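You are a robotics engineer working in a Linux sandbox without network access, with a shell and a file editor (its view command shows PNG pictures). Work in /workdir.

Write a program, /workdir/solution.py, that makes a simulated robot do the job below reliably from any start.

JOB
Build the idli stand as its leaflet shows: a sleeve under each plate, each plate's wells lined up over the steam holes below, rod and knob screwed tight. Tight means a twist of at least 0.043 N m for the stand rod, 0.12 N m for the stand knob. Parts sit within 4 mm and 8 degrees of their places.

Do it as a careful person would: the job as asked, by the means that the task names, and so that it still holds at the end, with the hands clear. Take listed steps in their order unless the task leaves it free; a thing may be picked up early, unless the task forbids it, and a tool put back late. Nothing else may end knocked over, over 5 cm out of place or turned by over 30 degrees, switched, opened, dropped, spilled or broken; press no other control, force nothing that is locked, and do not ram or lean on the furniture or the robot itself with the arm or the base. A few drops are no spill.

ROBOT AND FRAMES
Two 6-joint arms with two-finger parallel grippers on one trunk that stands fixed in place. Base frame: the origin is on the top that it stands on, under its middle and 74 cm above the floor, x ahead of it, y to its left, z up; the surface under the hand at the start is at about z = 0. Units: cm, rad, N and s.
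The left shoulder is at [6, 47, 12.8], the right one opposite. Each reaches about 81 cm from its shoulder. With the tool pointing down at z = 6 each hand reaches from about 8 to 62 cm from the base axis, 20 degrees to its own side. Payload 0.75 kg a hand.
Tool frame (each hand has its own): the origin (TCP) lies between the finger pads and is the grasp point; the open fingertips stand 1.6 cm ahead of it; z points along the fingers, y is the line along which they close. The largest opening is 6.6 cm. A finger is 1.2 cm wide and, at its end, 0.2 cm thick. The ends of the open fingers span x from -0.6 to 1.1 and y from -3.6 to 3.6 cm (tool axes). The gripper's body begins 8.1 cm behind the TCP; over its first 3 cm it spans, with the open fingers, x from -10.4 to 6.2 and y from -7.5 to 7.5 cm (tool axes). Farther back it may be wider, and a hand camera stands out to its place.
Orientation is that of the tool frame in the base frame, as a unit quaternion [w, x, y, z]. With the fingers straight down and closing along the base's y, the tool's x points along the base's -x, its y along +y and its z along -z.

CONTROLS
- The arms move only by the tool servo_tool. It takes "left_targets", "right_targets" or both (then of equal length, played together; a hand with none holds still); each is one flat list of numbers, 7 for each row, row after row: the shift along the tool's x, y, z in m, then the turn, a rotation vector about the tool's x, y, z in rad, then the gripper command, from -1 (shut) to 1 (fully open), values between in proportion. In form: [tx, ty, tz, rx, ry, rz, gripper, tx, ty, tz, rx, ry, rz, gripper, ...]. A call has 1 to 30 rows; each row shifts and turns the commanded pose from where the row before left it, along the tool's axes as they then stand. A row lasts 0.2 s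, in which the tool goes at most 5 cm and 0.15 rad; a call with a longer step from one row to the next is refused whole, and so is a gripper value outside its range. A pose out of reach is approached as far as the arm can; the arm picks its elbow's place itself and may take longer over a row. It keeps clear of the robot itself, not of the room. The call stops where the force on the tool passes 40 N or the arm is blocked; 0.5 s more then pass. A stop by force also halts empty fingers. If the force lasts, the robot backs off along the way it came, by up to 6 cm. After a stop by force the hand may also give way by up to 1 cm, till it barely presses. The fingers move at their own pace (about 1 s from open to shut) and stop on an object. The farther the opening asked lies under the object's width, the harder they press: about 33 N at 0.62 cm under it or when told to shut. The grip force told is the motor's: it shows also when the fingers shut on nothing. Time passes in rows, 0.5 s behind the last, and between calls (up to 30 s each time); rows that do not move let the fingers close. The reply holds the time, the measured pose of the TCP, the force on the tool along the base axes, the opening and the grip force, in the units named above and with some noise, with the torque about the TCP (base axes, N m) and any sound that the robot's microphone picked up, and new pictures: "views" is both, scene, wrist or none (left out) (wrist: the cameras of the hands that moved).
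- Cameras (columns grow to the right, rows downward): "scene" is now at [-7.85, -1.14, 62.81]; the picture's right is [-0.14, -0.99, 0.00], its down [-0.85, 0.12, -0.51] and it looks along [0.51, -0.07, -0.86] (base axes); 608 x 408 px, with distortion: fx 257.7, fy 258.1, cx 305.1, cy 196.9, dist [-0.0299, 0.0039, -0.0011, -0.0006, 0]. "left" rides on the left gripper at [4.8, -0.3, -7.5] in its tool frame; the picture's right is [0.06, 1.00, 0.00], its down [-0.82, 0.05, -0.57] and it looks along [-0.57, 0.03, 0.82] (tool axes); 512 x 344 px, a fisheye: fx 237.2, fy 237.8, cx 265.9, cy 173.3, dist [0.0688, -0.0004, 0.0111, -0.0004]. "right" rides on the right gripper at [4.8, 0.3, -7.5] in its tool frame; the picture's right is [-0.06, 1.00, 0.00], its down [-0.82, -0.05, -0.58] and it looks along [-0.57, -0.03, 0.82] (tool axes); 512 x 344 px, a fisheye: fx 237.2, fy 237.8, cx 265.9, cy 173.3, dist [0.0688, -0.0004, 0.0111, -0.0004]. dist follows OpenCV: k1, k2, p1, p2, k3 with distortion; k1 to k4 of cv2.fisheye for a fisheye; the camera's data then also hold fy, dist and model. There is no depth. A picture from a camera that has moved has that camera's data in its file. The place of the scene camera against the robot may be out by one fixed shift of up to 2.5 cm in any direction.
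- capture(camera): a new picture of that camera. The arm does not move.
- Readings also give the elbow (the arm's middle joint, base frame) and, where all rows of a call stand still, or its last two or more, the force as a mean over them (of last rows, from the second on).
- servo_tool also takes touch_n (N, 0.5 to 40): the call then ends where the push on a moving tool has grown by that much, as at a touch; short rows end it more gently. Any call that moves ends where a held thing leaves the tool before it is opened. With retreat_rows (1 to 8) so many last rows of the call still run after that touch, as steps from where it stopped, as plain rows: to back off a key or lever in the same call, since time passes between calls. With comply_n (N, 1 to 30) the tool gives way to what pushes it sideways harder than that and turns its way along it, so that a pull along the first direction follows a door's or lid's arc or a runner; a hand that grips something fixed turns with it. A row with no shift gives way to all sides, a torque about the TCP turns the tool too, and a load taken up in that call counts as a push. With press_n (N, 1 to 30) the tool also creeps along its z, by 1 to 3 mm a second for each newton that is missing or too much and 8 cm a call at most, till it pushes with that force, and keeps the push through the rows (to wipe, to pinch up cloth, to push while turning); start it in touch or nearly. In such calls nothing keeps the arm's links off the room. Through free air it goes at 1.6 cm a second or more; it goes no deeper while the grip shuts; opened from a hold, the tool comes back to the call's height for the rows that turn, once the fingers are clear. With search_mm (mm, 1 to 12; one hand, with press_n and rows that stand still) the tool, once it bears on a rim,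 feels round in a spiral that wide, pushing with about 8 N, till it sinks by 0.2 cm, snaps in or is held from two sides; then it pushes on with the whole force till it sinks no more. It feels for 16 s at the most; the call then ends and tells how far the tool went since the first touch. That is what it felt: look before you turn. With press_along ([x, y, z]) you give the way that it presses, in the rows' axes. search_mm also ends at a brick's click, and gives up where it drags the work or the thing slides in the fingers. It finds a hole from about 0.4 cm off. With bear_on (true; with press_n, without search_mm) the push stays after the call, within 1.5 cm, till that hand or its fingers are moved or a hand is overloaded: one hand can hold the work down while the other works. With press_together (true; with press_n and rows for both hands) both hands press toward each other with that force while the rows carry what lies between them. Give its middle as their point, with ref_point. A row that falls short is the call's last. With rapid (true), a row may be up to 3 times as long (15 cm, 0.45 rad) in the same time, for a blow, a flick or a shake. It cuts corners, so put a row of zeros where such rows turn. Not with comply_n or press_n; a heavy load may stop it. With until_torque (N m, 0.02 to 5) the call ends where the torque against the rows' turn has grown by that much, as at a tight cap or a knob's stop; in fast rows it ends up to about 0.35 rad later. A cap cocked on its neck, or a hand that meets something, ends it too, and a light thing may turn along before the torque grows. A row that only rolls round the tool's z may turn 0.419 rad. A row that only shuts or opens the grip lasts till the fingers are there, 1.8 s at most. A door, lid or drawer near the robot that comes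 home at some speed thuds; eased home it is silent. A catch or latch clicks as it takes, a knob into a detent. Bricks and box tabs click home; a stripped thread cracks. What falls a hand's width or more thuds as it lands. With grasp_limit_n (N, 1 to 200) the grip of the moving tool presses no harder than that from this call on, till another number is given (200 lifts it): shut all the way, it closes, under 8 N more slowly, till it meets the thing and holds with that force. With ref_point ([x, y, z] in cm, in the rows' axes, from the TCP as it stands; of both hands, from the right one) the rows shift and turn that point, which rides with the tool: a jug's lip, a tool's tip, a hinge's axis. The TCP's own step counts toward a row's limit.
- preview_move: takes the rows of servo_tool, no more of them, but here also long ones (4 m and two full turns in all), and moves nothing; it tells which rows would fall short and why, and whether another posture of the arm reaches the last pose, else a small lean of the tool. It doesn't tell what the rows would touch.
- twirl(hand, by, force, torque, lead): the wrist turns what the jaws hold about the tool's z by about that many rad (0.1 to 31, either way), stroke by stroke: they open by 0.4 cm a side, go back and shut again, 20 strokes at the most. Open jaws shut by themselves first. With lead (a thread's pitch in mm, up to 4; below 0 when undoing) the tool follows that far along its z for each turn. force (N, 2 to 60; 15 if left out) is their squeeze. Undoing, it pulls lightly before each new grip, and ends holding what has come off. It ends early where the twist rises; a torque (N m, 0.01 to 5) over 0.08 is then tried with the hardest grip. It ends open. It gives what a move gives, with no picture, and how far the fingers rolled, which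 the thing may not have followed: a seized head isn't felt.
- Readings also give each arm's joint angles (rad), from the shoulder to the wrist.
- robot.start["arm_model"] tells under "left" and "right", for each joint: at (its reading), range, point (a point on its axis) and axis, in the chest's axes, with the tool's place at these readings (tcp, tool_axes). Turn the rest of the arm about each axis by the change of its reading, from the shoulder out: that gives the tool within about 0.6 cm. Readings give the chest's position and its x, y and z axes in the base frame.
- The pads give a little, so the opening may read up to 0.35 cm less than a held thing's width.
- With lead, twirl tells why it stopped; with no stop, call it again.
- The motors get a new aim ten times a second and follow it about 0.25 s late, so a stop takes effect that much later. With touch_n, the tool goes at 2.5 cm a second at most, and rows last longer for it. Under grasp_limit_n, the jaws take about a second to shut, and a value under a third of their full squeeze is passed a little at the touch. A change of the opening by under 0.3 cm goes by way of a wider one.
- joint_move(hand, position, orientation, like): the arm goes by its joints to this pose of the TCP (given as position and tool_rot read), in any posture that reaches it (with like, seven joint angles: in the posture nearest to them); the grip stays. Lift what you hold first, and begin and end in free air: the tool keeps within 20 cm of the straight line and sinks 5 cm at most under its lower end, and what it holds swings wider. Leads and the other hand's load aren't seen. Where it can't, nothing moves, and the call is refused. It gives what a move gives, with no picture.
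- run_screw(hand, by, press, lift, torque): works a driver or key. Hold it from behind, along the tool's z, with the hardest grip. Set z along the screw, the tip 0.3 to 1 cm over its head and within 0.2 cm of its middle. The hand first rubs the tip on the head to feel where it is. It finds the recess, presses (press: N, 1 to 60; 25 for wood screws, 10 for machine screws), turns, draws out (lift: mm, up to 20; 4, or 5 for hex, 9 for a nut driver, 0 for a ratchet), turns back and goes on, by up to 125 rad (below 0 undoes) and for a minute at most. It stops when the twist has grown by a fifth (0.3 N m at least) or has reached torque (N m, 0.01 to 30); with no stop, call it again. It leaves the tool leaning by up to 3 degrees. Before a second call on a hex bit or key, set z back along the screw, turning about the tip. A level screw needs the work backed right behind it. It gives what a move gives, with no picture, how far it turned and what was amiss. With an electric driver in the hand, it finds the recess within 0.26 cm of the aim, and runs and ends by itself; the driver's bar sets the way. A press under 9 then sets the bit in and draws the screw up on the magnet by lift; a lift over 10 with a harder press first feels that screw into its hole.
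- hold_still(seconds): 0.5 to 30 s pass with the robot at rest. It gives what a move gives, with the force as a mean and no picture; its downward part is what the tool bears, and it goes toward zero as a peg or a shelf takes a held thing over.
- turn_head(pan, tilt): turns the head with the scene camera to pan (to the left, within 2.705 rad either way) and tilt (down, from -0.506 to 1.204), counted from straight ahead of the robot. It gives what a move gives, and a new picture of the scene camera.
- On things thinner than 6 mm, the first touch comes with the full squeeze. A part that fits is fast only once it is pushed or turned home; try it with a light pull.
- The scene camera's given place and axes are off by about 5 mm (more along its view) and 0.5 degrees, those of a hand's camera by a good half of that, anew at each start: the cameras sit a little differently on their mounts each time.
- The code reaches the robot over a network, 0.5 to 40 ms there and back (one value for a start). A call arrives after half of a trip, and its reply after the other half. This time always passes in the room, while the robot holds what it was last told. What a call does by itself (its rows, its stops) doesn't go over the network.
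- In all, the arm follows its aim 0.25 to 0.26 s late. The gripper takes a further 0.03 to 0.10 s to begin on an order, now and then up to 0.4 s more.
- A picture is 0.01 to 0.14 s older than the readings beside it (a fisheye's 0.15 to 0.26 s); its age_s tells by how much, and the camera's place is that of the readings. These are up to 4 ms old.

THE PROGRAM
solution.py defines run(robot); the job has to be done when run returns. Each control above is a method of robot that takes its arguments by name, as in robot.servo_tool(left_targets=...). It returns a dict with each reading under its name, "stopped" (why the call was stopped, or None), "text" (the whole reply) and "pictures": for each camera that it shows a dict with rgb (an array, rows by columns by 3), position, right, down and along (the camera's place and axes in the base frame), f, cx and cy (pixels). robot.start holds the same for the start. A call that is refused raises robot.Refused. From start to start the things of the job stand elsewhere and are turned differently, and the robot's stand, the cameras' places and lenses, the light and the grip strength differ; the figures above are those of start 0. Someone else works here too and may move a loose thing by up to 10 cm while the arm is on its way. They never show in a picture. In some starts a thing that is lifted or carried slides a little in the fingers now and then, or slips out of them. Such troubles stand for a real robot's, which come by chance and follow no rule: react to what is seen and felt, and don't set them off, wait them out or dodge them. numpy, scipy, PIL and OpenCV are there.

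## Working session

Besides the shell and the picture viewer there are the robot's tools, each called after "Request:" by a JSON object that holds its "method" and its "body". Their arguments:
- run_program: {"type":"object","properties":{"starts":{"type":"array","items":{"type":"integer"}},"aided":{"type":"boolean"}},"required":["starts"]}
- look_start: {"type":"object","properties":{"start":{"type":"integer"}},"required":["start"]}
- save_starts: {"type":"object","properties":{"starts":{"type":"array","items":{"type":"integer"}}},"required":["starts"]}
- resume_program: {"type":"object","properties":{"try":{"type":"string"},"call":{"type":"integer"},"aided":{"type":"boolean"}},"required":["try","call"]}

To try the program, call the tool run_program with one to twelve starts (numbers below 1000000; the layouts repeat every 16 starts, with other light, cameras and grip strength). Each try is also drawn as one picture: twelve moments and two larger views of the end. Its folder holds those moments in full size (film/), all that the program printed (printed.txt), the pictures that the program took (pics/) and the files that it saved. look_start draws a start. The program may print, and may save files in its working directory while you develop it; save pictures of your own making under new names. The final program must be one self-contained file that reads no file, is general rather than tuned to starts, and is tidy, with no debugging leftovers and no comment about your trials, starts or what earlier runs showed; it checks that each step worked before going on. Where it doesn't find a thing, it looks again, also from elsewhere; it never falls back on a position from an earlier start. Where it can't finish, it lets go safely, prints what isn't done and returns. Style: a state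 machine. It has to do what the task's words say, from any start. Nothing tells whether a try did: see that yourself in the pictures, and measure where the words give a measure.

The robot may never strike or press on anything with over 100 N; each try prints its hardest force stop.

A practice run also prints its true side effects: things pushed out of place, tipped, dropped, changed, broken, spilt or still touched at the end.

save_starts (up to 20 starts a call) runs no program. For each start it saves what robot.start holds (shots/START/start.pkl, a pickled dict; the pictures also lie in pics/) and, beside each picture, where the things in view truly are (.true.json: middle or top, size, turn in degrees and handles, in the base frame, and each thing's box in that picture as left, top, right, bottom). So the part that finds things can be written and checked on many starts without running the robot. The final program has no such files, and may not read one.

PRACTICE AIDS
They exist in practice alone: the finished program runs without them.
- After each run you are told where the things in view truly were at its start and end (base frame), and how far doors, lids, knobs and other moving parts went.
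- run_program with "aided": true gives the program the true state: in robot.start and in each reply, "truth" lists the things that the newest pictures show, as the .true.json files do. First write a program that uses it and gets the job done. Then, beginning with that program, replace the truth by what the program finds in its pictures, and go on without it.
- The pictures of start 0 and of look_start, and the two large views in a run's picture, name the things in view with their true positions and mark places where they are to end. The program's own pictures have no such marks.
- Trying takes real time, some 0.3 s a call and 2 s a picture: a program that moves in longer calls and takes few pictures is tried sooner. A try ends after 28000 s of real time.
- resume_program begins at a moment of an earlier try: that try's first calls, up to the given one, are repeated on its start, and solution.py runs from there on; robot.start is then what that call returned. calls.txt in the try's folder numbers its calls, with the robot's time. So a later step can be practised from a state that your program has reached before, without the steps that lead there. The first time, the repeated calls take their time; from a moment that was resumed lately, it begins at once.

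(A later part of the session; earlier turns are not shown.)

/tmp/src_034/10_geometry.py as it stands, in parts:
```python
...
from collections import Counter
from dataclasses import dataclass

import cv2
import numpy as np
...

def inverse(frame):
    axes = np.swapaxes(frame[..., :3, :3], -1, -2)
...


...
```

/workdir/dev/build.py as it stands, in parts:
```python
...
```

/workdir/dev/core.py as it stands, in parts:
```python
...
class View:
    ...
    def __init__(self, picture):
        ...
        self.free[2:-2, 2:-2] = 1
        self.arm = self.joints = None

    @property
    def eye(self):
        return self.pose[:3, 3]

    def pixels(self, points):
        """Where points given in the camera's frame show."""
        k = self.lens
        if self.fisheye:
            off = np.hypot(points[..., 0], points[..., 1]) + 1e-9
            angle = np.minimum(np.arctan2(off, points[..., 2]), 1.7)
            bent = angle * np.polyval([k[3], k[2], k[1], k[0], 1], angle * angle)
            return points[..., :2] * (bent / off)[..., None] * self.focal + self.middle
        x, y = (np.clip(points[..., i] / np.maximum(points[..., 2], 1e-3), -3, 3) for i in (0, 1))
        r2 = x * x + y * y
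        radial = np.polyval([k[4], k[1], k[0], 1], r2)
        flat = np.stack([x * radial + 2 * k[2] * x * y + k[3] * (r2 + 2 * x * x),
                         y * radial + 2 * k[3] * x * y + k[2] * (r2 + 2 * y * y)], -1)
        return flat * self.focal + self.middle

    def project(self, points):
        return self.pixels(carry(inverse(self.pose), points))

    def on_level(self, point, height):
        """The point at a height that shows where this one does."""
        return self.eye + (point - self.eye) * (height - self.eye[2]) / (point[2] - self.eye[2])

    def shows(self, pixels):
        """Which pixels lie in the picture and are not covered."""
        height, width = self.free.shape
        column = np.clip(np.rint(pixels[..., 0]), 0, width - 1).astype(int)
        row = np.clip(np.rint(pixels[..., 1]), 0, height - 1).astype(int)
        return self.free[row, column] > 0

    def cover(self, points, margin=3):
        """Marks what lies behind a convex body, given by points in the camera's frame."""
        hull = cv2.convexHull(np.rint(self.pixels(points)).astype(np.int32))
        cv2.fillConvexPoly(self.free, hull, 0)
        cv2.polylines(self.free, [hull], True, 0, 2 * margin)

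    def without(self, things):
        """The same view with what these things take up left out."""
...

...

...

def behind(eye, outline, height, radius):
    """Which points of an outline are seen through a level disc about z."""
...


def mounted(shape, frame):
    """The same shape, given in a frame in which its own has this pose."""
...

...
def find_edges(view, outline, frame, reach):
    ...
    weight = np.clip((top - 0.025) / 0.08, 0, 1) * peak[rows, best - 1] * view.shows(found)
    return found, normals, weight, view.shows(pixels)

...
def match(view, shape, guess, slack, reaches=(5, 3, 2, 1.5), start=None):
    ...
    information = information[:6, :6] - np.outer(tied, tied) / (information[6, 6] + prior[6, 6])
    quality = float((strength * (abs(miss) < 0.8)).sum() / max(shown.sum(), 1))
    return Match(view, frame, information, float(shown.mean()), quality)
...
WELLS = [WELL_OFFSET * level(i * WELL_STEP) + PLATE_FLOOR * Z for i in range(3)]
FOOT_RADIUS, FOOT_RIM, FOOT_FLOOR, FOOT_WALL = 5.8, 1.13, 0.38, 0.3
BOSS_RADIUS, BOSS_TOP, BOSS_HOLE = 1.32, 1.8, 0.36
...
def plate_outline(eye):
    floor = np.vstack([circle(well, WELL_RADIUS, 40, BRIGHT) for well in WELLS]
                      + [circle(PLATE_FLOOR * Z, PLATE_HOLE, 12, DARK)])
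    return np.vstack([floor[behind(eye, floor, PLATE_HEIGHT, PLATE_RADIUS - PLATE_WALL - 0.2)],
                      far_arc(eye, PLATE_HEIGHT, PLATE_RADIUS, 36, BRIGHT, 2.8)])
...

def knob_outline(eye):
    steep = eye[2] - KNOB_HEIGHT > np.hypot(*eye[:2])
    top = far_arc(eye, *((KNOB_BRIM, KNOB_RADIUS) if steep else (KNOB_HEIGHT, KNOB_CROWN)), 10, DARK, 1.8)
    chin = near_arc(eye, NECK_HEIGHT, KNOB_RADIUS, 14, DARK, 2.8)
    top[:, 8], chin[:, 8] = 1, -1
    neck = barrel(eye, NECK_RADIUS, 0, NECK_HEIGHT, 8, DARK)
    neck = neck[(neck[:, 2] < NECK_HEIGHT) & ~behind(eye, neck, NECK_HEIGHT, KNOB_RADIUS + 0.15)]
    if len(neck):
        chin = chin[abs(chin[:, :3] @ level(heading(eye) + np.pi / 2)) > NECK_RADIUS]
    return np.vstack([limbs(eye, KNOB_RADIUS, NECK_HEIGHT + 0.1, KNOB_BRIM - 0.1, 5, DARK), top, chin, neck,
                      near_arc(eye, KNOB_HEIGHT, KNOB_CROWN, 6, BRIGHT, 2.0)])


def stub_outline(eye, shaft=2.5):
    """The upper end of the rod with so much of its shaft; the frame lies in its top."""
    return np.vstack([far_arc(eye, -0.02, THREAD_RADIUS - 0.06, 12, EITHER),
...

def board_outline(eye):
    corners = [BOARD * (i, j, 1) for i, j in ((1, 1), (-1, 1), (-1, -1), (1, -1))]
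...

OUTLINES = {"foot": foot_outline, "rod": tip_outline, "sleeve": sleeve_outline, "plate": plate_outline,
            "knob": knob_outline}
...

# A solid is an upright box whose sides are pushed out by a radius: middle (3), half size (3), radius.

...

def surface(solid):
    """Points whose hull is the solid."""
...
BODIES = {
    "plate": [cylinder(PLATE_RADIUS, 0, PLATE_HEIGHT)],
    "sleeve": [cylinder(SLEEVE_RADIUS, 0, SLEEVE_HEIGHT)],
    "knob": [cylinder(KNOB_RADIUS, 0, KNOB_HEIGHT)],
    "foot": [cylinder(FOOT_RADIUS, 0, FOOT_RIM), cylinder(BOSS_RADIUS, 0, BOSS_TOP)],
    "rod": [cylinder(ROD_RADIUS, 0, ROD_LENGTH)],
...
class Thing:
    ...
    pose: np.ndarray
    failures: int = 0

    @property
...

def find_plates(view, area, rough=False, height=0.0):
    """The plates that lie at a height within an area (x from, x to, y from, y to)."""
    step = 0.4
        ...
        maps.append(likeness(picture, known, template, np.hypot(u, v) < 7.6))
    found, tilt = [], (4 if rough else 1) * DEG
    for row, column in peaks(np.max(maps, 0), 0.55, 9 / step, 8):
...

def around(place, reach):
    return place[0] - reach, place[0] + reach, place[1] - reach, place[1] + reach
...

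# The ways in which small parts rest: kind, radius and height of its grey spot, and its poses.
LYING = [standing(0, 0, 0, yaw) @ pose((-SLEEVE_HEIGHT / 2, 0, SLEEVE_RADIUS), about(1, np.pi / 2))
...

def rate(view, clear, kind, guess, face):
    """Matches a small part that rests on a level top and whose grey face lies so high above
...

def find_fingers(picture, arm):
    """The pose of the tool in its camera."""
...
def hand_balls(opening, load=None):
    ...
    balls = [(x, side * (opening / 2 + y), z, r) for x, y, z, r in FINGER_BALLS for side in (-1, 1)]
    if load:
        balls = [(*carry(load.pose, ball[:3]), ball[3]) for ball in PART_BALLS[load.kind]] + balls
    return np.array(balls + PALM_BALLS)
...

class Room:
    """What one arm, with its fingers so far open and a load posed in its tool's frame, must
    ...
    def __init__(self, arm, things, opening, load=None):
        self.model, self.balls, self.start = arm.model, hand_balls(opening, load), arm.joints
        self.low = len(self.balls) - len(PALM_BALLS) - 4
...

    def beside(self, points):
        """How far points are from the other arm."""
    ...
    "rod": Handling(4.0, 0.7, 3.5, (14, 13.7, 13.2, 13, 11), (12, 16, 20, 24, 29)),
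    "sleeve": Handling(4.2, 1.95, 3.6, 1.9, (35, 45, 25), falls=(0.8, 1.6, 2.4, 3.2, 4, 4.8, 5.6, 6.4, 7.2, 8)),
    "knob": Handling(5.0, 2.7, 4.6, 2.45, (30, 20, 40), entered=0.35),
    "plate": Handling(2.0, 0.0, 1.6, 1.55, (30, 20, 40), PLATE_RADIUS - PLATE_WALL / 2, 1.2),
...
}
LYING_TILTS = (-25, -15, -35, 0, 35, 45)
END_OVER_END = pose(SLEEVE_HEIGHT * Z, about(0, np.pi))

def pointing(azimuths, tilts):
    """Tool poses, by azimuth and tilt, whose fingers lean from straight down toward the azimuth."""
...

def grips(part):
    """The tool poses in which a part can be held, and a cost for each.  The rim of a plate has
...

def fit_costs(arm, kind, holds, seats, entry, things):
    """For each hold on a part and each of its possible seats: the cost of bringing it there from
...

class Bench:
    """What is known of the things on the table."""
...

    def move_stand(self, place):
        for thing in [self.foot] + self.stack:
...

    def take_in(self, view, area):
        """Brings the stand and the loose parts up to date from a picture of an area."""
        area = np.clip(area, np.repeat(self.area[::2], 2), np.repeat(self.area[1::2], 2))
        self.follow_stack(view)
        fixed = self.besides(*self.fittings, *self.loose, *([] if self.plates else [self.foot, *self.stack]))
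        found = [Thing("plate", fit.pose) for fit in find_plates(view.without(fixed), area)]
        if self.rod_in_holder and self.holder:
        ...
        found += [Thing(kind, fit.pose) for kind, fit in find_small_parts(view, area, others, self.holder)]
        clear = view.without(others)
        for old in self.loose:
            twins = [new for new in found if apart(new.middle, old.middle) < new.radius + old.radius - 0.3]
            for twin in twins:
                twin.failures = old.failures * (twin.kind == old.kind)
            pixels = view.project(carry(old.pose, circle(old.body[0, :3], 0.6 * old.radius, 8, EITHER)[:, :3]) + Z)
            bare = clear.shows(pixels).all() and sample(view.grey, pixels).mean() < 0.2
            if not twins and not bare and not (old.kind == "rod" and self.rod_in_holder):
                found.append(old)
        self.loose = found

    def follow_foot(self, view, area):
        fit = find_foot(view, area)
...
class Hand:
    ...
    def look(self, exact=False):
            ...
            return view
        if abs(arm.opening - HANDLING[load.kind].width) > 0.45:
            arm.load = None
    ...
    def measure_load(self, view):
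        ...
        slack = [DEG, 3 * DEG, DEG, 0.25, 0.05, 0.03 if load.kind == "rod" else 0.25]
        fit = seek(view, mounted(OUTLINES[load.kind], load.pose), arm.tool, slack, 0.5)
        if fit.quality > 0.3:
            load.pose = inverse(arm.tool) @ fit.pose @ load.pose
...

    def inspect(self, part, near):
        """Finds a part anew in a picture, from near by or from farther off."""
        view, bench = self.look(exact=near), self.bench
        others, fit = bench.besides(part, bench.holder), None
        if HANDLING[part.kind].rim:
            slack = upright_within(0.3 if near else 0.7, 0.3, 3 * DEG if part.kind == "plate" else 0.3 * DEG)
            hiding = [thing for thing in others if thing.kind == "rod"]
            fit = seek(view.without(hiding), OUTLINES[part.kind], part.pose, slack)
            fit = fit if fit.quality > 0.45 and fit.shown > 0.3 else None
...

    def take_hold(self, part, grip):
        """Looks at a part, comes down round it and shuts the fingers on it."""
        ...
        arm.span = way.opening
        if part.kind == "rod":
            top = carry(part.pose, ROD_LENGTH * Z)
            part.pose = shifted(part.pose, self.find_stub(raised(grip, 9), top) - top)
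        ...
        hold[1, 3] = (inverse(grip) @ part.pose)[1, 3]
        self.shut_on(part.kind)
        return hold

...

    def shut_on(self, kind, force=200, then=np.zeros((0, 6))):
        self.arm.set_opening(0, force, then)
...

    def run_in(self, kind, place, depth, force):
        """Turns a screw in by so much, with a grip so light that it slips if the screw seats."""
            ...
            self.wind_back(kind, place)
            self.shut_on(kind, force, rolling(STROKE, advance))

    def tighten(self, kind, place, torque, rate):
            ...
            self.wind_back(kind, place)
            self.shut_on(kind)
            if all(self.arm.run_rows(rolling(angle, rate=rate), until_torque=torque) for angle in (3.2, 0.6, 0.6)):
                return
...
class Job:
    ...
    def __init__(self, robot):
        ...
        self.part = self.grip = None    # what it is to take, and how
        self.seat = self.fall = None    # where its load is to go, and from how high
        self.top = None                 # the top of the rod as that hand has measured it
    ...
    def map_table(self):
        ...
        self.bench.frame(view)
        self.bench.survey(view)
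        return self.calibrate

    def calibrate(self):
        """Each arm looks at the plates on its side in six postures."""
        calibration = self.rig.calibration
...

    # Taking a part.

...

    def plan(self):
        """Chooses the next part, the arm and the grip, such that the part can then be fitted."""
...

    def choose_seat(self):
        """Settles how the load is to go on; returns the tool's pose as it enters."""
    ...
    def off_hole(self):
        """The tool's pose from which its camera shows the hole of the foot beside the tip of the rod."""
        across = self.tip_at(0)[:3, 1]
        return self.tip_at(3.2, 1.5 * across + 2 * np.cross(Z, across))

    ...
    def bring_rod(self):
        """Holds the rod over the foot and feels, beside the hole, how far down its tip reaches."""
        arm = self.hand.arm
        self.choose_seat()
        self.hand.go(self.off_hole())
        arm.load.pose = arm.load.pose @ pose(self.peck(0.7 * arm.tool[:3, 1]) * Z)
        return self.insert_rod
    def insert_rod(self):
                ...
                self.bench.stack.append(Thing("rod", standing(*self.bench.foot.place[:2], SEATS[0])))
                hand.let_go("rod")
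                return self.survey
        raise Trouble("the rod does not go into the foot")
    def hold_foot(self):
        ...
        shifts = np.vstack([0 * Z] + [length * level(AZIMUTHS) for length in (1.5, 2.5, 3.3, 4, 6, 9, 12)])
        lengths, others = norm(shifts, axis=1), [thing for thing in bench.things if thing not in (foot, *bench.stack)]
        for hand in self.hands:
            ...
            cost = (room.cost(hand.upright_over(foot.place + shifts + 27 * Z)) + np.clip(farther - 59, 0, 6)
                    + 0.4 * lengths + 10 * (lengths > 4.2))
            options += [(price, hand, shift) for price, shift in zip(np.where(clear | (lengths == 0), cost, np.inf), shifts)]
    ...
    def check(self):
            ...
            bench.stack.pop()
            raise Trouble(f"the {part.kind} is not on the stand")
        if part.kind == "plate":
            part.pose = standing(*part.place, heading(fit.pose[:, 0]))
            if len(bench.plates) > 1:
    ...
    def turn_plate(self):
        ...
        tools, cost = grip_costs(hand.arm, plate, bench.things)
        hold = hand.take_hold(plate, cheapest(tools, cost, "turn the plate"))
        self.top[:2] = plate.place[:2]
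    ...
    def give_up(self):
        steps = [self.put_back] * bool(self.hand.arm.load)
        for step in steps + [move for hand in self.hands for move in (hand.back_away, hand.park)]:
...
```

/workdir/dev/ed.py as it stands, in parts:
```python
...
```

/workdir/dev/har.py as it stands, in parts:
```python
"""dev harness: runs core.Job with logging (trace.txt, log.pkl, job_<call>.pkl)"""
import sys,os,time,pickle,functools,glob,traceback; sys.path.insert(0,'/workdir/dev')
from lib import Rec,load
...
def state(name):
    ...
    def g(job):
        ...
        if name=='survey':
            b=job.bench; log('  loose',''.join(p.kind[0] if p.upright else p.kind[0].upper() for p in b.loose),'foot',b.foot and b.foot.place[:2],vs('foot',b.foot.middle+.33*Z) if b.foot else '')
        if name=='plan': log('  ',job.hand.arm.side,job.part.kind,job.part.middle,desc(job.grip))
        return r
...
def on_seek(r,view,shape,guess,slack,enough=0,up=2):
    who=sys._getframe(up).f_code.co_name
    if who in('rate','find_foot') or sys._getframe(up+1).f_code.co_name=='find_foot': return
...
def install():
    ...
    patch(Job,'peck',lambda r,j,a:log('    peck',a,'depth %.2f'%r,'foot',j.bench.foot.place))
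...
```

```bash
cd /workdir && cat > /tmp/e2.py <<'E'
import sys; sys.path.insert(0,'/workdir/dev')
from ed import *
# ---- camera: glare
sub('20','''        self.arm = self.joints = None
''','''        self.glare = cv2.erode((self.smooth.min(-1) > 240).astype(np.float32), np.ones((5, 5)))
        self.arm = self.joints = None
''')
sub('20','''    def cover(self, points''','''    def tells(self, pixels):
        """Which pixels show and are not washed out by glare."""
        return self.shows(pixels) & (sample(self.glare, pixels) < 0.5)

    def cover(self, points''')
sub('20','return found, normals, weight, view.shows(pixels)','return found, normals, weight, view.tells(pixels)')
sub('20','(strength * (abs(miss) < 0.8)).sum()','(strength * shown * (abs(miss) < 0.8)).sum()')
# ---- parts
sub('40','''FOOT_RADIUS, FOOT_RIM''','''STEAM_HOLES = [reach * level((i + 0.5) * WELL_STEP + aside * DEG) + PLATE_FLOOR * Z for i in range(3)
               for reach, aside in ((3.6, 0), (4.6, -5), (4.6, 5), (5.6, -9), (5.6, 0), (5.6, 9))]
FOOT_RADIUS, FOOT_RIM''')
sub('40','''                      + [circle(PLATE_FLOOR * Z, PLATE_HOLE, 12, DARK)])''','''                      + [circle(PLATE_FLOOR * Z, PLATE_HOLE, 12, DARK)]
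                      + [circle(hole, 0.12, 3, DARK) for hole in STEAM_HOLES if norm(eye - hole) < 22])''')
cut('40','def knob_outline','def stub_outline','''def knob_outline(eye):
    steep = abs(eye[2] - KNOB_HEIGHT) > np.hypot(*eye[:2])
    top = (far_arc if eye[2] > KNOB_HEIGHT else near_arc)(
        eye, *((KNOB_BRIM, KNOB_RADIUS) if steep else (KNOB_HEIGHT, KNOB_CROWN)), 10, DARK, 1.8)
    chin = (near_arc if eye[2] > NECK_HEIGHT else far_arc)(eye, NECK_HEIGHT, KNOB_RADIUS, 14, DARK, 2.8)
    top[:, 8], chin[:, 8] = 1, -1
    neck = barrel(eye, NECK_RADIUS, 0, NECK_HEIGHT, 8, DARK)
    neck = neck[(neck[:, 2] < NECK_HEIGHT) & ~in_line(eye, neck, NECK_HEIGHT, KNOB_RADIUS + 0.15)]
    if len(neck):
        chin = chin[abs(chin[:, :3] @ level(heading(eye) + np.pi / 2)) > NECK_RADIUS]
    return np.vstack([limbs(eye, KNOB_RADIUS, NECK_HEIGHT + 0.1, KNOB_BRIM - 0.1, 5, DARK), top, chin, neck,
                      near_arc(eye, KNOB_HEIGHT, KNOB_CROWN, 6 * (eye[2] > KNOB_HEIGHT + 2), BRIGHT, 2.0)])


''')
sub('40','floor[behind(eye','floor[in_line(eye')
cut('20','def behind','def mounted','''def in_line(eye, outline, height, radius):
    """Which points of an outline are seen in line with a disc about z."""
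    points = outline[:, :3]
    share = (height - points[:, 2:]) / (eye[2] - points[:, 2:] + 1e-9)
    return (norm((points + share * (eye - points))[:, :2], axis=1) < radius) & (share[:, 0] < 1)


''')
sub('40','''def board_outline''','''def rod_outline(eye):
    half = partial(tip_outline, shaft=ROD_LENGTH / 2 - TIP_LENGTH)
    return np.vstack([half(eye), mounted(half, end_over_end(ROD_LENGTH))(eye)])


def board_outline''')
sub('40','"rod": tip_outline','"rod": rod_outline')
sub('10','from dataclasses import dataclass\n','from dataclasses import dataclass\nfrom functools import partial\n')
sub('10','def inverse(frame)','''def end_over_end(length):
    """Swaps the ends of something that reaches so far along z."""
    return pose(length * Z, about(0, np.pi))


def inverse(frame)''')
# ---- things
cut('42','# A solid is','def surface','''# A solid is an upright box whose sides are pushed out by a radius, and which is hollow within a
# wall: middle (3), half size (3), radius, thickness of the wall.

def cylinder(radius, low, high, x=0.0, y=0.0):
    return [x, y, (low + high) / 2, 0, 0, (high - low) / 2, radius, 99]


def box(low, high):
    return [*(np.add(low, high) / 2), *(np.subtract(high, low) / 2), 0, 99]


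def dish(radius, floor, rim, wall):
    return [cylinder(radius, 0, rim)[:-1] + [wall], cylinder(radius, 0, floor)]


''')
sub('42','[cylinder(PLATE_RADIUS, 0, PLATE_HEIGHT)]','dish(PLATE_RADIUS, PLATE_FLOOR, PLATE_HEIGHT, PLATE_WALL)')
sub('42','[cylinder(FOOT_RADIUS, 0, FOOT_RIM), cylinder(BOSS_RADIUS, 0, BOSS_TOP)]','dish(FOOT_RADIUS, FOOT_FLOOR, FOOT_RIM, FOOT_WALL) + [cylinder(BOSS_RADIUS, 0, BOSS_TOP)]')
sub('42','''    failures: int = 0
''','''    failures: int = 0        # tries to take it
    examined: bool = False   # whether its pose is known from a close look
''')
cut('42','''    @property
    def bottom''',None,'''    @property
    def small(self):
        return self.kind in ("sleeve", "knob")

    @property
    def lying(self):
        return abs(self.pose[2, 2]) < 0.7

    @property
    def depth(self):
        """How far below its middle it rests."""
        return self.radius if self.lying else self.body[0, 5]

    @property
    def frame(self):
        """A frame in its middle, with z out of its upper side and, if it is lying, x along its axis."""
        axis = self.pose[:3, 2]
        ahead, up = (axis, unit(Z - axis[2] * axis)) if self.lying else (self.pose[:3, 0], np.sign(axis[2]) * axis)
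        return pose(self.middle, np.array([ahead, np.cross(up, ahead), up]).T)

    @property
    def askew(self):
        return self.frame[2, 2] < np.cos(2.5 * DEG)


class Solids:
    """The bodies of some things."""

    def __init__(self, things):
        solids = [(inverse(thing.pose @ pose(solid[:3])), solid[3:]) for thing in things for solid in thing.body]
        self.frames, self.sizes = (np.array(column, np.float32) for column in zip(*solids))

    def offsets(self, points):
        """How far points lie beside each solid, and how far above its middle."""
        local = np.asarray(points, np.float32) @ self.frames[:, :3, :3].transpose(2, 1, 0).reshape(3, -1)
        x, y, z = np.moveaxis(local.reshape(*local.shape[:-1], 3, -1) + self.frames[:, :3, 3].T, -2, 0)
        half_x, half_y, _, radius, wall = self.sizes.T
        out = np.hypot(np.maximum(abs(x) - half_x, 0), np.maximum(abs(y) - half_y, 0)) - radius
        return np.maximum(out, -out - wall), z

    def gaps(self, points):
        """How far points are from the nearest solid."""
        flat, z = self.offsets(points)
        high = abs(z) - self.sizes[:, 2]
        return (np.hypot(np.maximum(flat, 0), np.maximum(high, 0)) + np.minimum(np.maximum(flat, high), 0)).min(-1)

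    def tops(self, points):
        """The places on the table or on the solids that lie straight over or under some points."""
        flat, z = self.offsets(points * (X + Y))
        return points * (X + Y) + np.where(flat <= 0, self.sizes[:, 2] - z, 0).max(-1)[..., None] * Z
''')
sub('55','class Room:','class Room(Solids):')
cut('55','''        self.model, self.balls, self.start''','''    def beside''','''        super().__init__(things)
        self.model, self.balls, self.start = arm.model, hand_balls(opening, load), arm.joints
        self.low = len(self.balls) - len(PALM_BALLS) - 4
        other = arm.other
        self.other = arm_balls(other.model, other.joints, hand_balls(other.opening, other.load))

''')
# ---- finding
sub('45','''def find_plates(view, area, rough=False, height=0.0):
    """The plates that lie at a height within an area (x from, x to, y from, y to)."""''','''def plate_spots(view, area, height=0.0, least=0.55):
    """Rough poses of the plates that lie at a height within an area (x from, x to, y from, y to)."""''')
cut('45','    found, tilt = [], (4 if rough','def around','''    return [standing(xs[row], ys[column], height, yaws[np.argmax([m[row, column] for m in maps])])
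            for row, column in peaks(np.max(maps, 0), least, 9 / step, 8)]


def find_plates(view, area, rough=False, height=0.0):
    slack = [4 * DEG, 4 * DEG, 8 * DEG, 1, 1, 1.5] if rough else [DEG, DEG, 8 * DEG, 1, 1, 0.3]
    fits = [match(view, plate_outline, guess, slack, (8, 5, 3, 2, 1.5, 1.5)) for guess in plate_spots(view, area, height)]
    return [fit for fit in fits if fit.quality > 0.6 and fit.shown > 0.5]


''')
cut('45','# The ways in which small parts rest','def rate','''def laid(kind, yaw):
    """The pose of a part that lies on its side at the origin."""
    _, _, middle, *_, radius, _ = BODIES[kind][0]
    return standing(0, 0, radius, yaw) @ pose(-middle * X, about(1, np.pi / 2))


# The usual ways in which small parts rest: kind, radius and height of its grey spot, and its poses.
RESTS = [("sleeve", SLEEVE_RADIUS, SLEEVE_HEIGHT, [np.eye(4)]), ("knob", 1.8, 2.2, [np.eye(4)]),
         ("sleeve", 1.5, 1.3, laid("sleeve", np.arange(0, 180, 30) * DEG))]
# All the ways in which they may rest after a fall.
TUMBLES = {"sleeve": [np.eye(4), *laid("sleeve", np.arange(0, 180, 15) * DEG)],
           "knob": [np.eye(4), end_over_end(KNOB_HEIGHT), *laid("knob", np.arange(0, 360, 15) * DEG)]}


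''')
sub('45','def find_fingers','''def refit(view, part, shift):
    """Matches a part up to about so far from where it is thought to be.  Returns a mark up to 1
    and the part as it is found."""
    frame, own = part.frame, inverse(part.frame) @ part.pose
    yaw = {"plate": 3, "rod": 2.5 * shift}.get(part.kind, 8 if part.lying else 0.3) * DEG
    tilt = (3 if part.askew else 0.3) * DEG
    slack = [0.1 * DEG if part.lying else tilt, tilt, yaw, shift, shift, 0.5 if part.askew else 0.2]
    fit = seek(view, mounted(OUTLINES[part.kind], own), frame, slack)
    return fit.quality * min(2.5 * fit.shown, 1), Thing(part.kind, fit.pose @ own)


def settled(rod, supports):
    """A lying rod as it must rest on what is under it."""
    yaw, along = heading(rod.pose[:, 2]), np.linspace(-0.5, 0.5, 130) * ROD_LENGTH
    slopes = np.linspace(-0.4, 0.4, 161)
    heights = (supports.tops(rod.middle + np.outer(along, level(yaw)))[:, 2] - np.outer(slopes, along)).max(1)
    best = (heights + 0.01 * abs(slopes)).argmin()
    return Thing("rod", standing(*rod.middle[:2], heights[best], yaw)
                 @ pose(axes=about(1, -np.arctan(slopes[best]))) @ laid("rod", 0))


def fallen_near(view, guess, reach, supports):
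    """The likeliest ways in which a part like the guess may have come to rest near it."""
    if guess.kind == "rod":
        return [settled(refit(view, settled(guess, supports), 0.8)[1], supports)]
    if guess.kind == "plate":
        spots = plate_spots(view, around(guess.middle, 14), 1.0, 0.4)
        return [Thing("plate", seek(view, plate_outline, spot, [9 * DEG, 9 * DEG, 6 * DEG, 0.7, 0.7, 0.9]).pose)
                for spot in spots if apart(spot[:3, 3], guess.middle) < 7]
    places, rated = supports.tops(grid_points(around(guess.middle, reach), 0.25)).reshape(-1, 3), []
    for kind, rests in TUMBLES.items():
        for rest in rests:
            frames = shifted(rest, places)
            outline = OUTLINES[kind](carry(inverse(shifted(rest, guess.middle - 1.3 * Z)), view.eye))
            marks = scores(view, outline, frames, 2.2)
            rated.append((marks.max(), Thing(kind, frames[marks.argmax()])))
    return [part for _, part in sorted(rated, key=lambda entry: -entry[0])[:6]]


def find_fallen(views, guess, reach, supports):
    """The part near a guess that agrees best with two pictures, if it agrees well."""
    rated = [(0.5, None)]
    for first, second in itertools.permutations(views, 2):
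        for part in fallen_near(first, guess, reach, supports):
            mark, part = refit(first, part, 0.25)
            rated.append(((mark + refit(second, part, 0.25)[0]) / 2, part))
    return max(rated, key=lambda entry: entry[0])[1]


def newcomers(view, before, area, supports, kind):
    """Rough guesses at a part of this kind, where a picture has turned grey since an earlier one."""
    places = supports.tops(grid_points(area, 0.4))
    new = sample((norm(view.smooth - before, axis=-1) > 30) * view.grey * view.free, view.project(places + Z))
    length, yaws = (ROD_LENGTH, np.arange(0, 180, 2) * DEG) if kind == "rod" else (0, [0])
    offsets, maps = grid_points((-11.2, 11.3, -11.2, 11.3), 0.4), []
    for yaw in yaws:
        along, across, _ = np.moveaxis(offsets @ about(2, yaw), -1, 0)
        mask = np.hypot(np.maximum(abs(along) - length / 2, 0), across) < BODIES[kind][0][6]
        maps.append(summed(new, mask / mask.sum()))
    rests = [laid(kind, yaw) if length else np.eye(4) for yaw in yaws]
    return [Thing(kind, shifted(rests[np.argmax([m[peak] for m in maps])], places[peak]))
            for peak in peaks(np.max(maps, 0), 0.12, 12, 3)]


def find_fingers''')
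sub('45','def plate_spots','''def grid_points(area, step):
    return np.stack(np.meshgrid(*grid_over(area, step), 0.0, indexing="ij"), -1)[:, :, 0]


def plate_spots''')
# ---- plans
sub('65','(35, 45, 25), falls','(35, 45, 25, 55, 10), falls')
sub('65','2.45, (30, 20, 40), entered','2.45, (30, 20, 40, 55, 5), entered')
cut('65','LYING_TILTS = (','def pointing','''# The grips on a lying part: azimuths from its axis, tilts, and the place on its axis.  The first
# will do to fit it, the others only to put it elsewhere.
ALONG, ACROSS = ((0, np.pi), (-25, -15, -35, 0, 35, 45)), ((np.pi / 2, -np.pi / 2), (0, 25, 45, 55))
LYING_GRIPS = {"sleeve": [(*ALONG, 1.4), (*ACROSS, 1.4)], "knob": [(*ALONG, 2.3), (*ACROSS, 1.6)],
               "rod": [((0,), (-25, -35, -15), 4.5), (*ALONG, 10.5), (*ALONG, 6.0), (*ALONG, 15.0)]}


def grip_width(load):
    """What the fingers read as they hold a load."""
    return HANDLING[load.kind].width if abs(load.pose[1, 2]) < 0.7 else 2 * load.body[0, 5] - 0.2


''')
cut('65','def grips(part)','def fit_costs','''def grips(part, any_way):
    """The tool poses in which a part can be held, and a cost for each.  The rim of a plate has
    twelve flats, and pinched in the middle of one it does not swing."""
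    way, found = HANDLING[part.kind], []
    families = [(AZIMUTHS[1::2] if part.kind == "plate" else AZIMUTHS, way.tilts, way.height)]
    for azimuths, tilts, height in LYING_GRIPS[part.kind][:4 if any_way else 1] if part.lying else families:
        tools, place = pointing(azimuths, tilts), carry(inverse(part.frame) @ part.pose, np.multiply.outer(height, Z))
        if way.rim:
            tools = np.array([placed(tools, PINCH + side * way.rim * Y, place) for side in (-1, 1)])
            tools = raised(tools, place[2] - carry(tools, TIP)[..., 2])
        else:
            tools = placed(tools, PAD, place)
            lowest = np.minimum(carry(tools, TIP), carry(tools, PINCH))[..., 2] + part.depth
            lack = np.maximum(min(0.5 * part.radius - 0.1, 0.5) - lowest, 0)
            tools = shifted(tools, tools[..., :3, 2] * (lack / tools[..., 2, 2])[..., None])
        liking = np.broadcast_to(0.6 * np.arange(len(tilts)) ** 1.5 + 0.5 * len(found), tools.shape[:-2])
        found.append((part.frame @ tools.reshape(-1, 4, 4), liking.ravel()))
    return [np.concatenate(column) for column in zip(*found)]


def same_grip(part, grip):
    """The grip on a part, as it lies now, that is most like an earlier one."""
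    tools, _ = grips(part, any_way=True)
    return tools[norm(nudge_of(inverse(grip) @ tools) * [30, 30, 30, 1, 1, 1], axis=1).argmin()]


def grip_costs(arm, part, things, any_way=False):
    """The grips on a part that an arm can look at, take and lift it from, the best first, and
    their costs.  After a failure chance has a say, so that it is not repeated."""
    tools, cost = grips(part, any_way)
    room = Room(arm, [thing for thing in things if thing is not part], HANDLING[part.kind].opening)
    stages = np.array([tools, raised(tools, 3), raised(tools, 7), backed_off(tools)])
    cost = cost + room.cost(stages, -0.2 if any_way else 0.3).max(0) + room.detour(tools)
    cost += 3 * ~room.sees(stages[-1], part.middle[None], 3)
    cost += min(part.failures, 2) * np.random.default_rng(part.failures).random(len(cost))
    order = cost.argsort()[:min(np.isfinite(cost).sum(), 60)]
    return tools[order], cost[order]


def ways_up(part, holds):
    """The holds, and for a sleeve that was found lying also the same holds with its ends swapped."""
    return np.array([holds, holds @ end_over_end(SLEEVE_HEIGHT)] if part.kind == "sleeve" and part.lying else [holds])


def free_rests(arm, part, grip, things):
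    """Poses on the open table, the best first, in which an arm can put down a part that it holds
    in this grip.  A part that stands on its head is laid on its side."""
    flips = (np.pi / 2, -np.pi / 2) if part.pose[2, 2] < -0.7 else (0,)
    own = inverse(part.frame) @ pose(part.middle, turn(np.outer(flips, grip[:3, 1]))) @ shifted(part.pose, -part.middle)
    spots = grid_points((10, 45, -40, 41), 5) + Thing(part.kind, own[0]).depth * Z
    rests = (pose(spots.reshape(-1, 1, 1, 3), about(2, AZIMUTHS[::2, None])) @ own).reshape(-1, 4, 4)
    room, balls = Room(arm, things, HANDLING[part.kind].release), np.array(PART_BALLS[part.kind])
    gap = room.gaps(carry(rests, balls[:, :3])).min(-1)
    rests, gap = rests[gap > 3], gap[gap > 3]
    tools = rests @ inverse(part.pose) @ grip
    cost = room.cost(np.array([tools, raised(tools, 7)])).max(0) + 20 / gap + 0.05 * norm(rests[:, :3, 3] - part.place, axis=1)
    return rests[cost.argsort()[:min(np.isfinite(cost).sum(), 16)]]


''')
# ---- bench
sub('70','''    def move_stand(''','''    def supports(self, below=np.inf):
        """The bodies on which a fallen part may rest, as far as they begin below a height."""
        return Solids([thing for thing in self.besides(self.leaflet, *self.stack[:1])
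                       if thing.place[2] < below and not thing.small and thing.kind != "rod"])

    def enter(self, part):
        """Notes a part that has been examined, in the stead of what was thought to be there."""
        twins = [old for old in self.loose if are_twins(old, part)]
        part.examined, part.failures = True, max([0] + [old.failures for old in twins if old.kind == part.kind])
        self.loose = [old for old in self.loose if old not in twins] + [part]

    def move_stand(''')
sub('70','class Bench:','''def are_twins(one, other):
    """Whether two findings must be one and the same part."""
    alike = one.small and other.small or one.kind == other.kind
    return alike and (one.kind == "rod" or apart(one.middle, other.middle) < min(one.radius + other.radius - 0.3, 5))


class Bench:''')
cut('70','''        clear = view.without(others)
        for old''','    def follow_foot','''        clear = view.without(others)
        for old in self.loose:
            twins = [new for new in found if are_twins(old, new)]
            for twin in twins:
                twin.failures = old.failures * (twin.kind == old.kind)
            pixels = view.project(old.middle + 0.6 * old.radius * level(AZIMUTHS[::3]) + 0.8 * old.depth * Z)
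            bare = old.kind != "rod" and clear.shows(pixels).all() and sample(view.grey, pixels).mean() < 0.2
            if old.examined or not twins and not bare:
                found = [new for new in found if new not in twins] + [old]
        self.loose = found

''')
sub('70','''        self.follow_stack(view)
''','''        self.follow_stack(view)
        self.holder = self.holder or find_holder(view, area)
''')
# ---- skills
sub('75','abs(arm.opening - HANDLING[load.kind].width) > 0.45','abs(arm.opening - grip_width(load)) > 0.45')
sub('75','''        fit = seek(view, mounted(OUTLINES[load.kind], load.pose), arm.tool, slack, 0.5)
        if fit.quality > 0.3:''','''        shape = tip_outline if load.kind == "rod" else OUTLINES[load.kind]
        fit = seek(view, mounted(shape, load.pose), arm.tool, slack, 0.5)
        if fit.quality > 0.3:''')
cut('75','    def inspect(self','    def take_hold','''    def inspect(self, part, near):
        """Finds a part anew in a picture, from near by or from farther off."""
        mark, found = refit(self.look(exact=near).without(self.bench.stack[:1]), part, 0.3 if near else 0.6)
        if mark < 0.38:
            raise Trouble(f"the {part.kind} is not where it was")
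        part.pose = found.pose

''')
sub('75','''        if part.kind == "rod":
            top = carry''','''        if part.kind == "rod" and not part.lying:
            top = carry''')
sub('75','''        self.shut_on(part.kind)
        return hold''','''        self.shut_on(Thing(part.kind, hold))
        return hold''')
cut('75','    def shut_on','    def run_in','''    def shut_on(self, load, force=200, then=np.zeros((0, 6))):
        self.arm.set_opening(0, force, then)
        if abs(self.arm.opening - grip_width(load)) > 0.45:
            raise Trouble(f"the fingers did not close on the {load.kind}")

''')
sub('75','self.shut_on(kind, force, rolling','self.shut_on(Thing(kind, DOWN), force, rolling')
sub('75','''            self.shut_on(kind)
''','''            self.shut_on(Thing(kind, DOWN))
''')
E
python3 /tmp/e2.py; grep -n "DOWN" src/*.py | head; grep -n "def pose" -A12 src/10_geometry.py; grep -n "def standing" -A4 src/10_geometry.py;  grep -n "def about" -A5 src/10_geometry.py; df -h /workdir | tail -1; du -sh runs
```

```text
src/30_model.py:7:DOWN = np.diag([-1.0, 1.0, -1.0])
src/30_model.py:8:WRIST_TO_TOOL = about(1, -np.pi / 2) @ DOWN
src/65_plans.py:45:    return pose(axes=about(2, np.asarray(azimuths)[..., None]) @ about(1, -np.array(tilts) * DEG) @ DOWN)
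src/75_skills.py:205:            self.shut_on(Thing(kind, DOWN), force, rolling(STROKE, advance))
src/75_skills.py:211:            self.shut_on(Thing(kind, DOWN))
56:def pose(place=(0, 0, 0), axes=np.eye(3)):
57-    place, axes = np.asarray(place, float), np.asarray(axes, float)
58-    out = np.zeros(np.broadcast_shapes(place.shape[:-1], axes.shape[:-2]) + (4, 4))
59-    out[..., :3, :3], out[..., :3, 3], out[..., 3, 3] = axes, place, 1
60-    return out
61-
62-
63-def standing(x, y, z=0.0, yaw=0.0):
64-    return pose(np.stack(np.broadcast_arrays(x, y, z), -1), about(2, yaw))
65-
66-
67-def end_over_end(length):
68-    """Swaps the ends of something that reaches so far along z."""
63:def standing(x, y, z=0.0, yaw=0.0):
64-    return pose(np.stack(np.broadcast_arrays(x, y, z), -1), about(2, yaw))
65-
66-
67-def end_over_end(length):
44:def about(axis, angle):
45-    """Rotation matrices about the axis numbered 0, 1 or 2."""
46-    angle = np.asarray(angle, float)
47-    i, j = (axis + 1) % 3, (axis + 2) % 3
48-    out = np.zeros(angle.shape + (3, 3))
49-    out[..., axis, axis] = 1
/dev/vda        252G  2.6G   79G   4% /
1.1G	runs
```

```bash
cd /workdir && cat > /tmp/e3.py <<'E'
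import sys; sys.path.insert(0,'/workdir/dev')
from ed import *
cut('65','def grip_width','def pointing','''def grip_width(kind, hold):
    """What the fingers read as they hold a part, by its sides or by its ends."""
    return HANDLING[kind].width if abs(hold[1, 2]) < 0.7 else 2 * BODIES[kind][0][5] - 0.2


''')
sub('75','abs(arm.opening - grip_width(load)) > 0.45:\n            arm.load','abs(arm.opening - grip_width(load.kind, load.pose)) > 0.45:\n            arm.load')
cut('75','    def shut_on','    def run_in','''    def shut_on(self, kind, hold=DOWN, force=200, then=np.zeros((0, 6))):
        self.arm.set_opening(0, force, then)
        if abs(self.arm.opening - grip_width(kind, hold)) > 0.45:
            raise Trouble(f"the fingers did not close on the {kind}")

''')
sub('75','self.shut_on(Thing(kind, DOWN), force, rolling(STROKE, advance))','self.shut_on(kind, force=force, then=rolling(STROKE, advance))')
sub('75','self.shut_on(Thing(kind, DOWN))','self.shut_on(kind)')
sub('75','self.shut_on(Thing(part.kind, hold))','self.shut_on(part.kind, hold)')
sub('70','min(one.radius + other.radius - 0.3, 5)','one.radius + other.radius - 0.3')
cut('70','''        clear = view.without(others)
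        for old''','    def follow_foot','''        clear, kept = view.without(others), []
        for old in self.loose:
            twins = [new for new in found if are_twins(old, new)]
            for twin in twins:
                twin.failures = old.failures * (twin.kind == old.kind)
            pixels = view.project(old.middle + 0.6 * old.radius * level(AZIMUTHS[::3]) + 0.8 * old.depth * Z)
            bare = old.kind != "rod" and clear.shows(pixels).all() and sample(view.grey, pixels).mean() < 0.2
            if old.examined or not twins and not bare:
                found, kept = [new for new in found if new not in twins], kept + [old]
        self.loose = found + kept

''')
sub('80','''        self.seat = self.fall = None    #''','''        self.aside = None               # where it is to put that down, if it cannot fit it from that grip
        self.taken = False              # whether a part has been lifted and not been seen at rest since
        self.before = None              # the picture of the table before that
        self.lost_at = None             # where the hand was at the last trouble
        self.seat = self.fall = None    #''')
sub('80','''        self.bench.survey(view)
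        return self.choose
''','''        self.bench.survey(view)
        if not self.taken:
            self.before = view.smooth.astype(np.uint8)
        return self.choose
''')
cut('80','''        if load:
            return self.bring_rod''','    # Taking a part.','''        if load and (self.aside is not None or self.misses > 4):
            return self.put_down
        if load:
            return self.bring_rod if load.kind == "rod" else self.aim
        if self.taken:
            return self.retrace
        if stack and "rod" not in self.tight:
            return self.hold_foot
        if len(stack) == len(ORDER):
            return self.finish if "knob" in self.tight else self.screw_knob
        return self.plan if self.bench.foot and self.candidates() else self.search

    def candidates(self):
        return [part for part in self.bench.loose if part.kind == self.wanted and part.failures < 5]

    # Parts that are lost, or that do not rest in the usual way.

    def views_of(self, place, distance):
        """Pictures of a place from new sides, by the nearer hand first."""
        for hand in sorted(self.hands, key=lambda hand: apart(place, SHOULDER[hand.arm.side])):
            if hand is not self.hand:
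                self.hand.park()
                self.hand = hand
            yield from hand.views_of(place[None], distance, (15, 0, 30, 45), 3)

    def examine(self, guess, reach=2.5):
        """Looks closely, from two sides, for a part near a guess; returns it if it is the wanted kind."""
        views = list(itertools.islice(self.views_of(guess.middle, 16 if guess.small else 21), 2))
        part = find_fallen(views, guess, reach, self.bench.supports(below=guess.middle[2]))
        if part:
            self.bench.enter(part)
        return part if part and part.kind == self.wanted else None

    def look_closer(self):
        if not self.examine(self.part):
            self.part.failures += 3
        return self.choose

    def retrace(self):
        """Looks for a part that has fallen where the picture of the table has changed.  The rod
        falls on its tip and topples away from there."""
        bench, self.taken = self.bench, False
        view = self.rig.scene_view().without(bench.fittings + [bench.leaflet] * bool(bench.leaflet))
        guesses = newcomers(view, self.before, bench.area, bench.supports(), self.wanted)
        part = next(filter(None, map(self.examine, guesses)), None)
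        if self.wanted == "rod":
            bench.rod_in_holder = not part
            if part and (part.middle - self.lost_at)[:2] @ part.pose[:2, 2] < 0:
                part.pose = part.pose @ end_over_end(ROD_LENGTH)
        return self.survey

    def search(self):
        """Goes over the table with the cameras of the hands, outward from where the last part was,
        and looks into the dishes as well."""
        bench, kind = self.bench, self.wanted
        bench.loose = [part for part in bench.loose if part.kind != kind]
        small = bench.foot and kind in TUMBLES
        dishes = (bench.plates[-1:] or [bench.foot]) + [part for part in bench.loose if part.kind == "plate"]
        if small and any(self.examine(Thing(kind, raised(dish.pose, 1)), 5.6) for dish in dishes):
            return self.survey
        near, far, right, left = bench.area
        spots = [np.array([x, y, 1.0]) for x in np.linspace(near + 10, far - 10, 4)
                 for y in np.linspace(right + 10, left - 10, 6)]
        for spot in sorted(spots, key=lambda spot: apart(spot, self.part.place if self.part else Z)):
            for view in itertools.islice(self.views_of(spot, 26), 1):
                area = bench.on_table(around(spot, 18))
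                if small:
                    clear = view.without([thing for thing in bench.solids if not thing.small and thing.kind != "holder"])
                    guesses = [Thing(kind, standing(*place[:2])) for place in grey_spots(clear, area, 1.4, 2.0, 0.25)]
                else:
                    bench.take_in(view, area)
                    guesses = [Thing(kind, at) for at in plate_spots(view, area, 1.0) if kind == "plate"]
                if bench.foot and self.candidates() or any(map(self.examine, guesses[:3])):
                    return self.survey
        raise Trouble(f"no {kind if bench.foot else 'foot'} is to be found")

''')
cut('80','    def plan(self):','    def choose_seat','''    def reluctance(self, part):
        """Parts that are in the way, or soon will be, go first, and then those that need a special grip."""
        distance = apart(part.middle, self.bench.foot.place)
        urgent = part.small and distance < 13 or part.askew or part.middle[2] - part.depth > BOARD[2] + 0.3
        return 0.12 * distance + 4 * part.failures - 5 * part.lying - 20 * urgent

    def best_fit(self, part, things):
        """The hand and the grip with which a part is best taken and then fitted, if there are any."""
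        options, others = [], [thing for thing in things if thing is not part]
        for hand in self.hands:
            tools, cost = grip_costs(hand.arm, part, others)
            holds = ways_up(part, inverse(tools) @ part.pose)
            fitting, _ = fit_costs(hand.arm, part.kind, holds.reshape(-1, 4, 4), *self.seats(), others)
            cost = cost + fitting.min(1).reshape(holds.shape[:2]).min(0)
            options += [(price, (hand, tool, None)) for price, tool in zip(cost, tools) if np.isfinite(price)]
        return min(options, key=lambda option: option[0], default=(0, None))[1]

    def best_detour(self, part, things):
        """A hand, a grip and a place to put a part down, from which it can be fitted."""
        others = [thing for thing in things if thing is not part]
        options = [(price, hand, tool) for hand in self.hands if part.kind in LYING_GRIPS
                   for tool, price in zip(*grip_costs(hand.arm, part, others, any_way=True))]
        for _, hand, tool in sorted(options, key=lambda option: option[0])[:6]:
            for rest in free_rests(hand.arm, part, tool, others):
                if self.best_fit(Thing(part.kind, rest), others):
                    return hand, tool, rest
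        return None

    def plan(self):
        """Chooses the next part, the arm and the grip."""
        tries = [(self.reluctance(part) + extra, part, way) for part in self.candidates()
                 for extra, way in ((0, self.best_fit), (14, self.best_detour))]
        for price, part, way in sorted(tries, key=lambda entry: entry[0]):
            self.part, in_holder = part, part.kind == "rod" and not part.lying
            if not part.examined and not in_holder and (part.lying or part.failures or way == self.best_detour):
                return self.look_closer
            choice = way(part, self.bench.things)
            if choice:
                self.hand, self.grip, self.aside = choice
                return self.pick
        raise Trouble(f"no {self.wanted} can be taken and fitted")

    def pick(self):
        hand, part = self.hand, self.part
        self.helper.park()
        part.failures, part.examined = part.failures + 1, False
        hold = hand.take_hold(part, self.grip)
        self.bench.loose.remove(part)
        self.bench.rod_in_holder &= part.kind != "rod"
        hand.arm.load, self.misses, self.taken = Thing(part.kind, hold), 0, True
        hand.arm.slide(raised(hand.arm.tool, 7), 10)
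        hand.look()
        return self.choose

    def put_down(self):
        """Sets the load down on the place chosen for it, or else where it was taken."""
        hand, part = self.hand, self.part
        if self.aside is not None:
            part.pose = self.aside
        goal = part.pose @ inverse(hand.arm.load.pose)
        hand.go(raised(goal, 7))
        hand.arm.home_in(raised(goal, 4), hand.arm.load.place, 0.1)
        hand.arm.slide(raised(goal, 0.1), 4, free=False)
        self.bench.loose.append(part)
        self.bench.rod_in_holder |= part.kind == "rod" and not part.lying
        self.taken = False
        hand.let_go(part.kind)
        raise Trouble(f"the {part.kind} was put down to be taken anew")

''')
sub('80','''        across = self.tip_at(0)[:3, 1]
        return self.tip_at(3.2, 1.5 * across + 2 * np.cross(Z, across))''','''        return self.tip_at(0) @ pose((0.4, 1.5, -4.5))''')
sub('80','''                hand.let_go("rod")
                return self.survey''','''                self.taken = False
                hand.let_go("rod")
                return self.survey''')
sub('80','''            raise Trouble(f"the {part.kind} is not on the stand")
''','''            raise Trouble(f"the {part.kind} is not on the stand")
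        self.taken = False
''')
sub('80','''        arm = self.hand.arm
        with contextlib.suppress(Trouble):
            self.hand.look()''','''        arm = self.hand.arm
        self.lost_at = arm.tool[:3, 3]
        with contextlib.suppress(Trouble):
            self.hand.look()''')
sub('80','[self.put_back]','[self.put_down]')
sub('80','''        lengths, others = norm(shifts''','''        small = np.array([part.middle for part in bench.loose if part.small] + [-99 * X])
        crowding = np.maximum(12 - cdist(foot.place + shifts, small).min(1), 0)
        lengths, others = norm(shifts''')
sub('80','+ 0.4 * lengths + 10 * (lengths > 4.2))','+ 0.4 * lengths + 10 * (lengths > 4.2) + 0.3 * crowding)')
sub('80','cheapest(tools, cost, "turn the plate")','cheapest(tools, cost, "turn the plate")')
sub('70','''        area = np.clip(area, np.repeat(self.area[::2], 2), np.repeat(self.area[1::2], 2))
''','')
sub('70','''    def take_in(''','''    def on_table(self, area):
        return np.clip(area, np.repeat(self.area[::2], 2), np.repeat(self.area[1::2], 2))

    def take_in(''')
sub('dev/har.py',"'tip_at','peck','off_hole'}","'tip_at','peck','off_hole','candidates'}")
sub('dev/har.py',"p.kind[0] if p.upright else p.kind[0].upper()","p.kind[0].upper() if p.lying else p.kind[0]")
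sub('dev/har.py',"        if name=='plan': log('  ',job.hand.arm.side,job.part.kind,job.part.middle,desc(job.grip))","        if name=='plan' and r==job.pick: log('  ',job.hand.arm.side,job.part.kind,job.part.middle,desc(job.grip),'ASIDE' if job.aside is not None else '')")
sub('dev/har.py',"    patch(Hand,'let_go'","""    patch(core,'refit',lambda r,v,p,s:sys._getframe(2).f_code.co_name=='inspect' and log('    refit %.2f'%r[0]))
    patch(core,'newcomers',lambda r,*a:log('    newcomers',[p.middle for p in r]))
    patch(Job,'examine',lambda r,j,g,*a:log('    examine',g.middle,'->',r and (r.kind,r.middle,r.pose[:3,2],vs(r.kind,r.middle))))
    patch(Hand,'let_go'""")
sub('dev/har.py',"if who in('rate','find_foot')","if who in('rate','find_foot') or who=='refit' and sys._getframe(up+2).f_code.co_name!='inspect'")
E
python3 /tmp/e3.py; grep -n "upright\b\|\.bottom\|missing" src/*.py dev/tplan.py; python3 dev/build.py; cat dev/lib.py | sed -n 1,45p
```

```text
src/42_things.py:3:# A solid is an upright box whose sides are pushed out by a radius, and which is hollow within a
src/80_job.py:323:        """One hand holds the foot, and draws it a little way if the other cannot stand upright over it."""
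import numpy as np, pickle, cv2
from scipy.spatial.transform import Rotation as Rot
np.set_printoptions(precision=3,suppress=True,linewidth=170)
def qR(q): return Rot.from_quat([q[1],q[2],q[3],q[0]]).as_matrix()
def Rq(R):
    q=Rot.from_matrix(R).as_quat(); return [float(v) for v in (q[3],q[0],q[1],q[2])]
DOWN=np.diag([-1.,1,-1])
def Rv(v): return Rot.from_rotvec(np.asarray(v,float)).as_matrix()
def Lg(R): return Rot.from_matrix(R).as_rotvec()
def Rz(a): return Rv([0,0,a])
def Ry(a): return Rv([0,a,0])
def Rx(a): return Rv([a,0,0])
def rows(p0,R0,p1,R1,g,v=4.,w=0.14):
    rv=Lg(R0.T@R1)
    n=int(max(1,np.ceil(np.linalg.norm(p1-p0)/v),np.ceil(np.linalg.norm(rv)/w)))
    out=[];R=R0
    for i in range(n):
        out.append([float(x) for x in list(R.T@(p1-p0)/n/100)+list(rv/n)+[g]])
        R=R@Rv(rv/n)
    return out
class Rec:
    def __init__(s,robot):
        s.robot=robot; s.start=robot.start; s.Refused=robot.Refused; s.f=open('log.pkl','wb'); s.n=0
        pickle.dump(('start',{},robot.start,None),s.f); s.note=None; s.last=robot.start
    def __getattr__(s,name):
        fn=getattr(s.robot,name)
        def call(**kw):
            r=fn(**kw); s.n+=1
            pickle.dump((name,kw,r,s.note),s.f); s.f.flush()
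            if 'left_position' in r: s.last=r
            if 'heard' in r: print('SOUND',s.n,r['heard'])
            if r.get('truth'): s.lastt=r['truth']
            return r
        return call
def load(run):
    import glob
    d=glob.glob(f'/workdir/runs/{run:03d}_*')[0] if isinstance(run,int) else run
    out=[]
    with open(d+'/log.pkl','rb') as f:
        while True:
            try: out.append(pickle.load(f))
            except EOFError: return out
class Arm:
    def __init__(s,rob,h):
        s.rob=rob;s.h=h;s.g=1.; s.sync()
```

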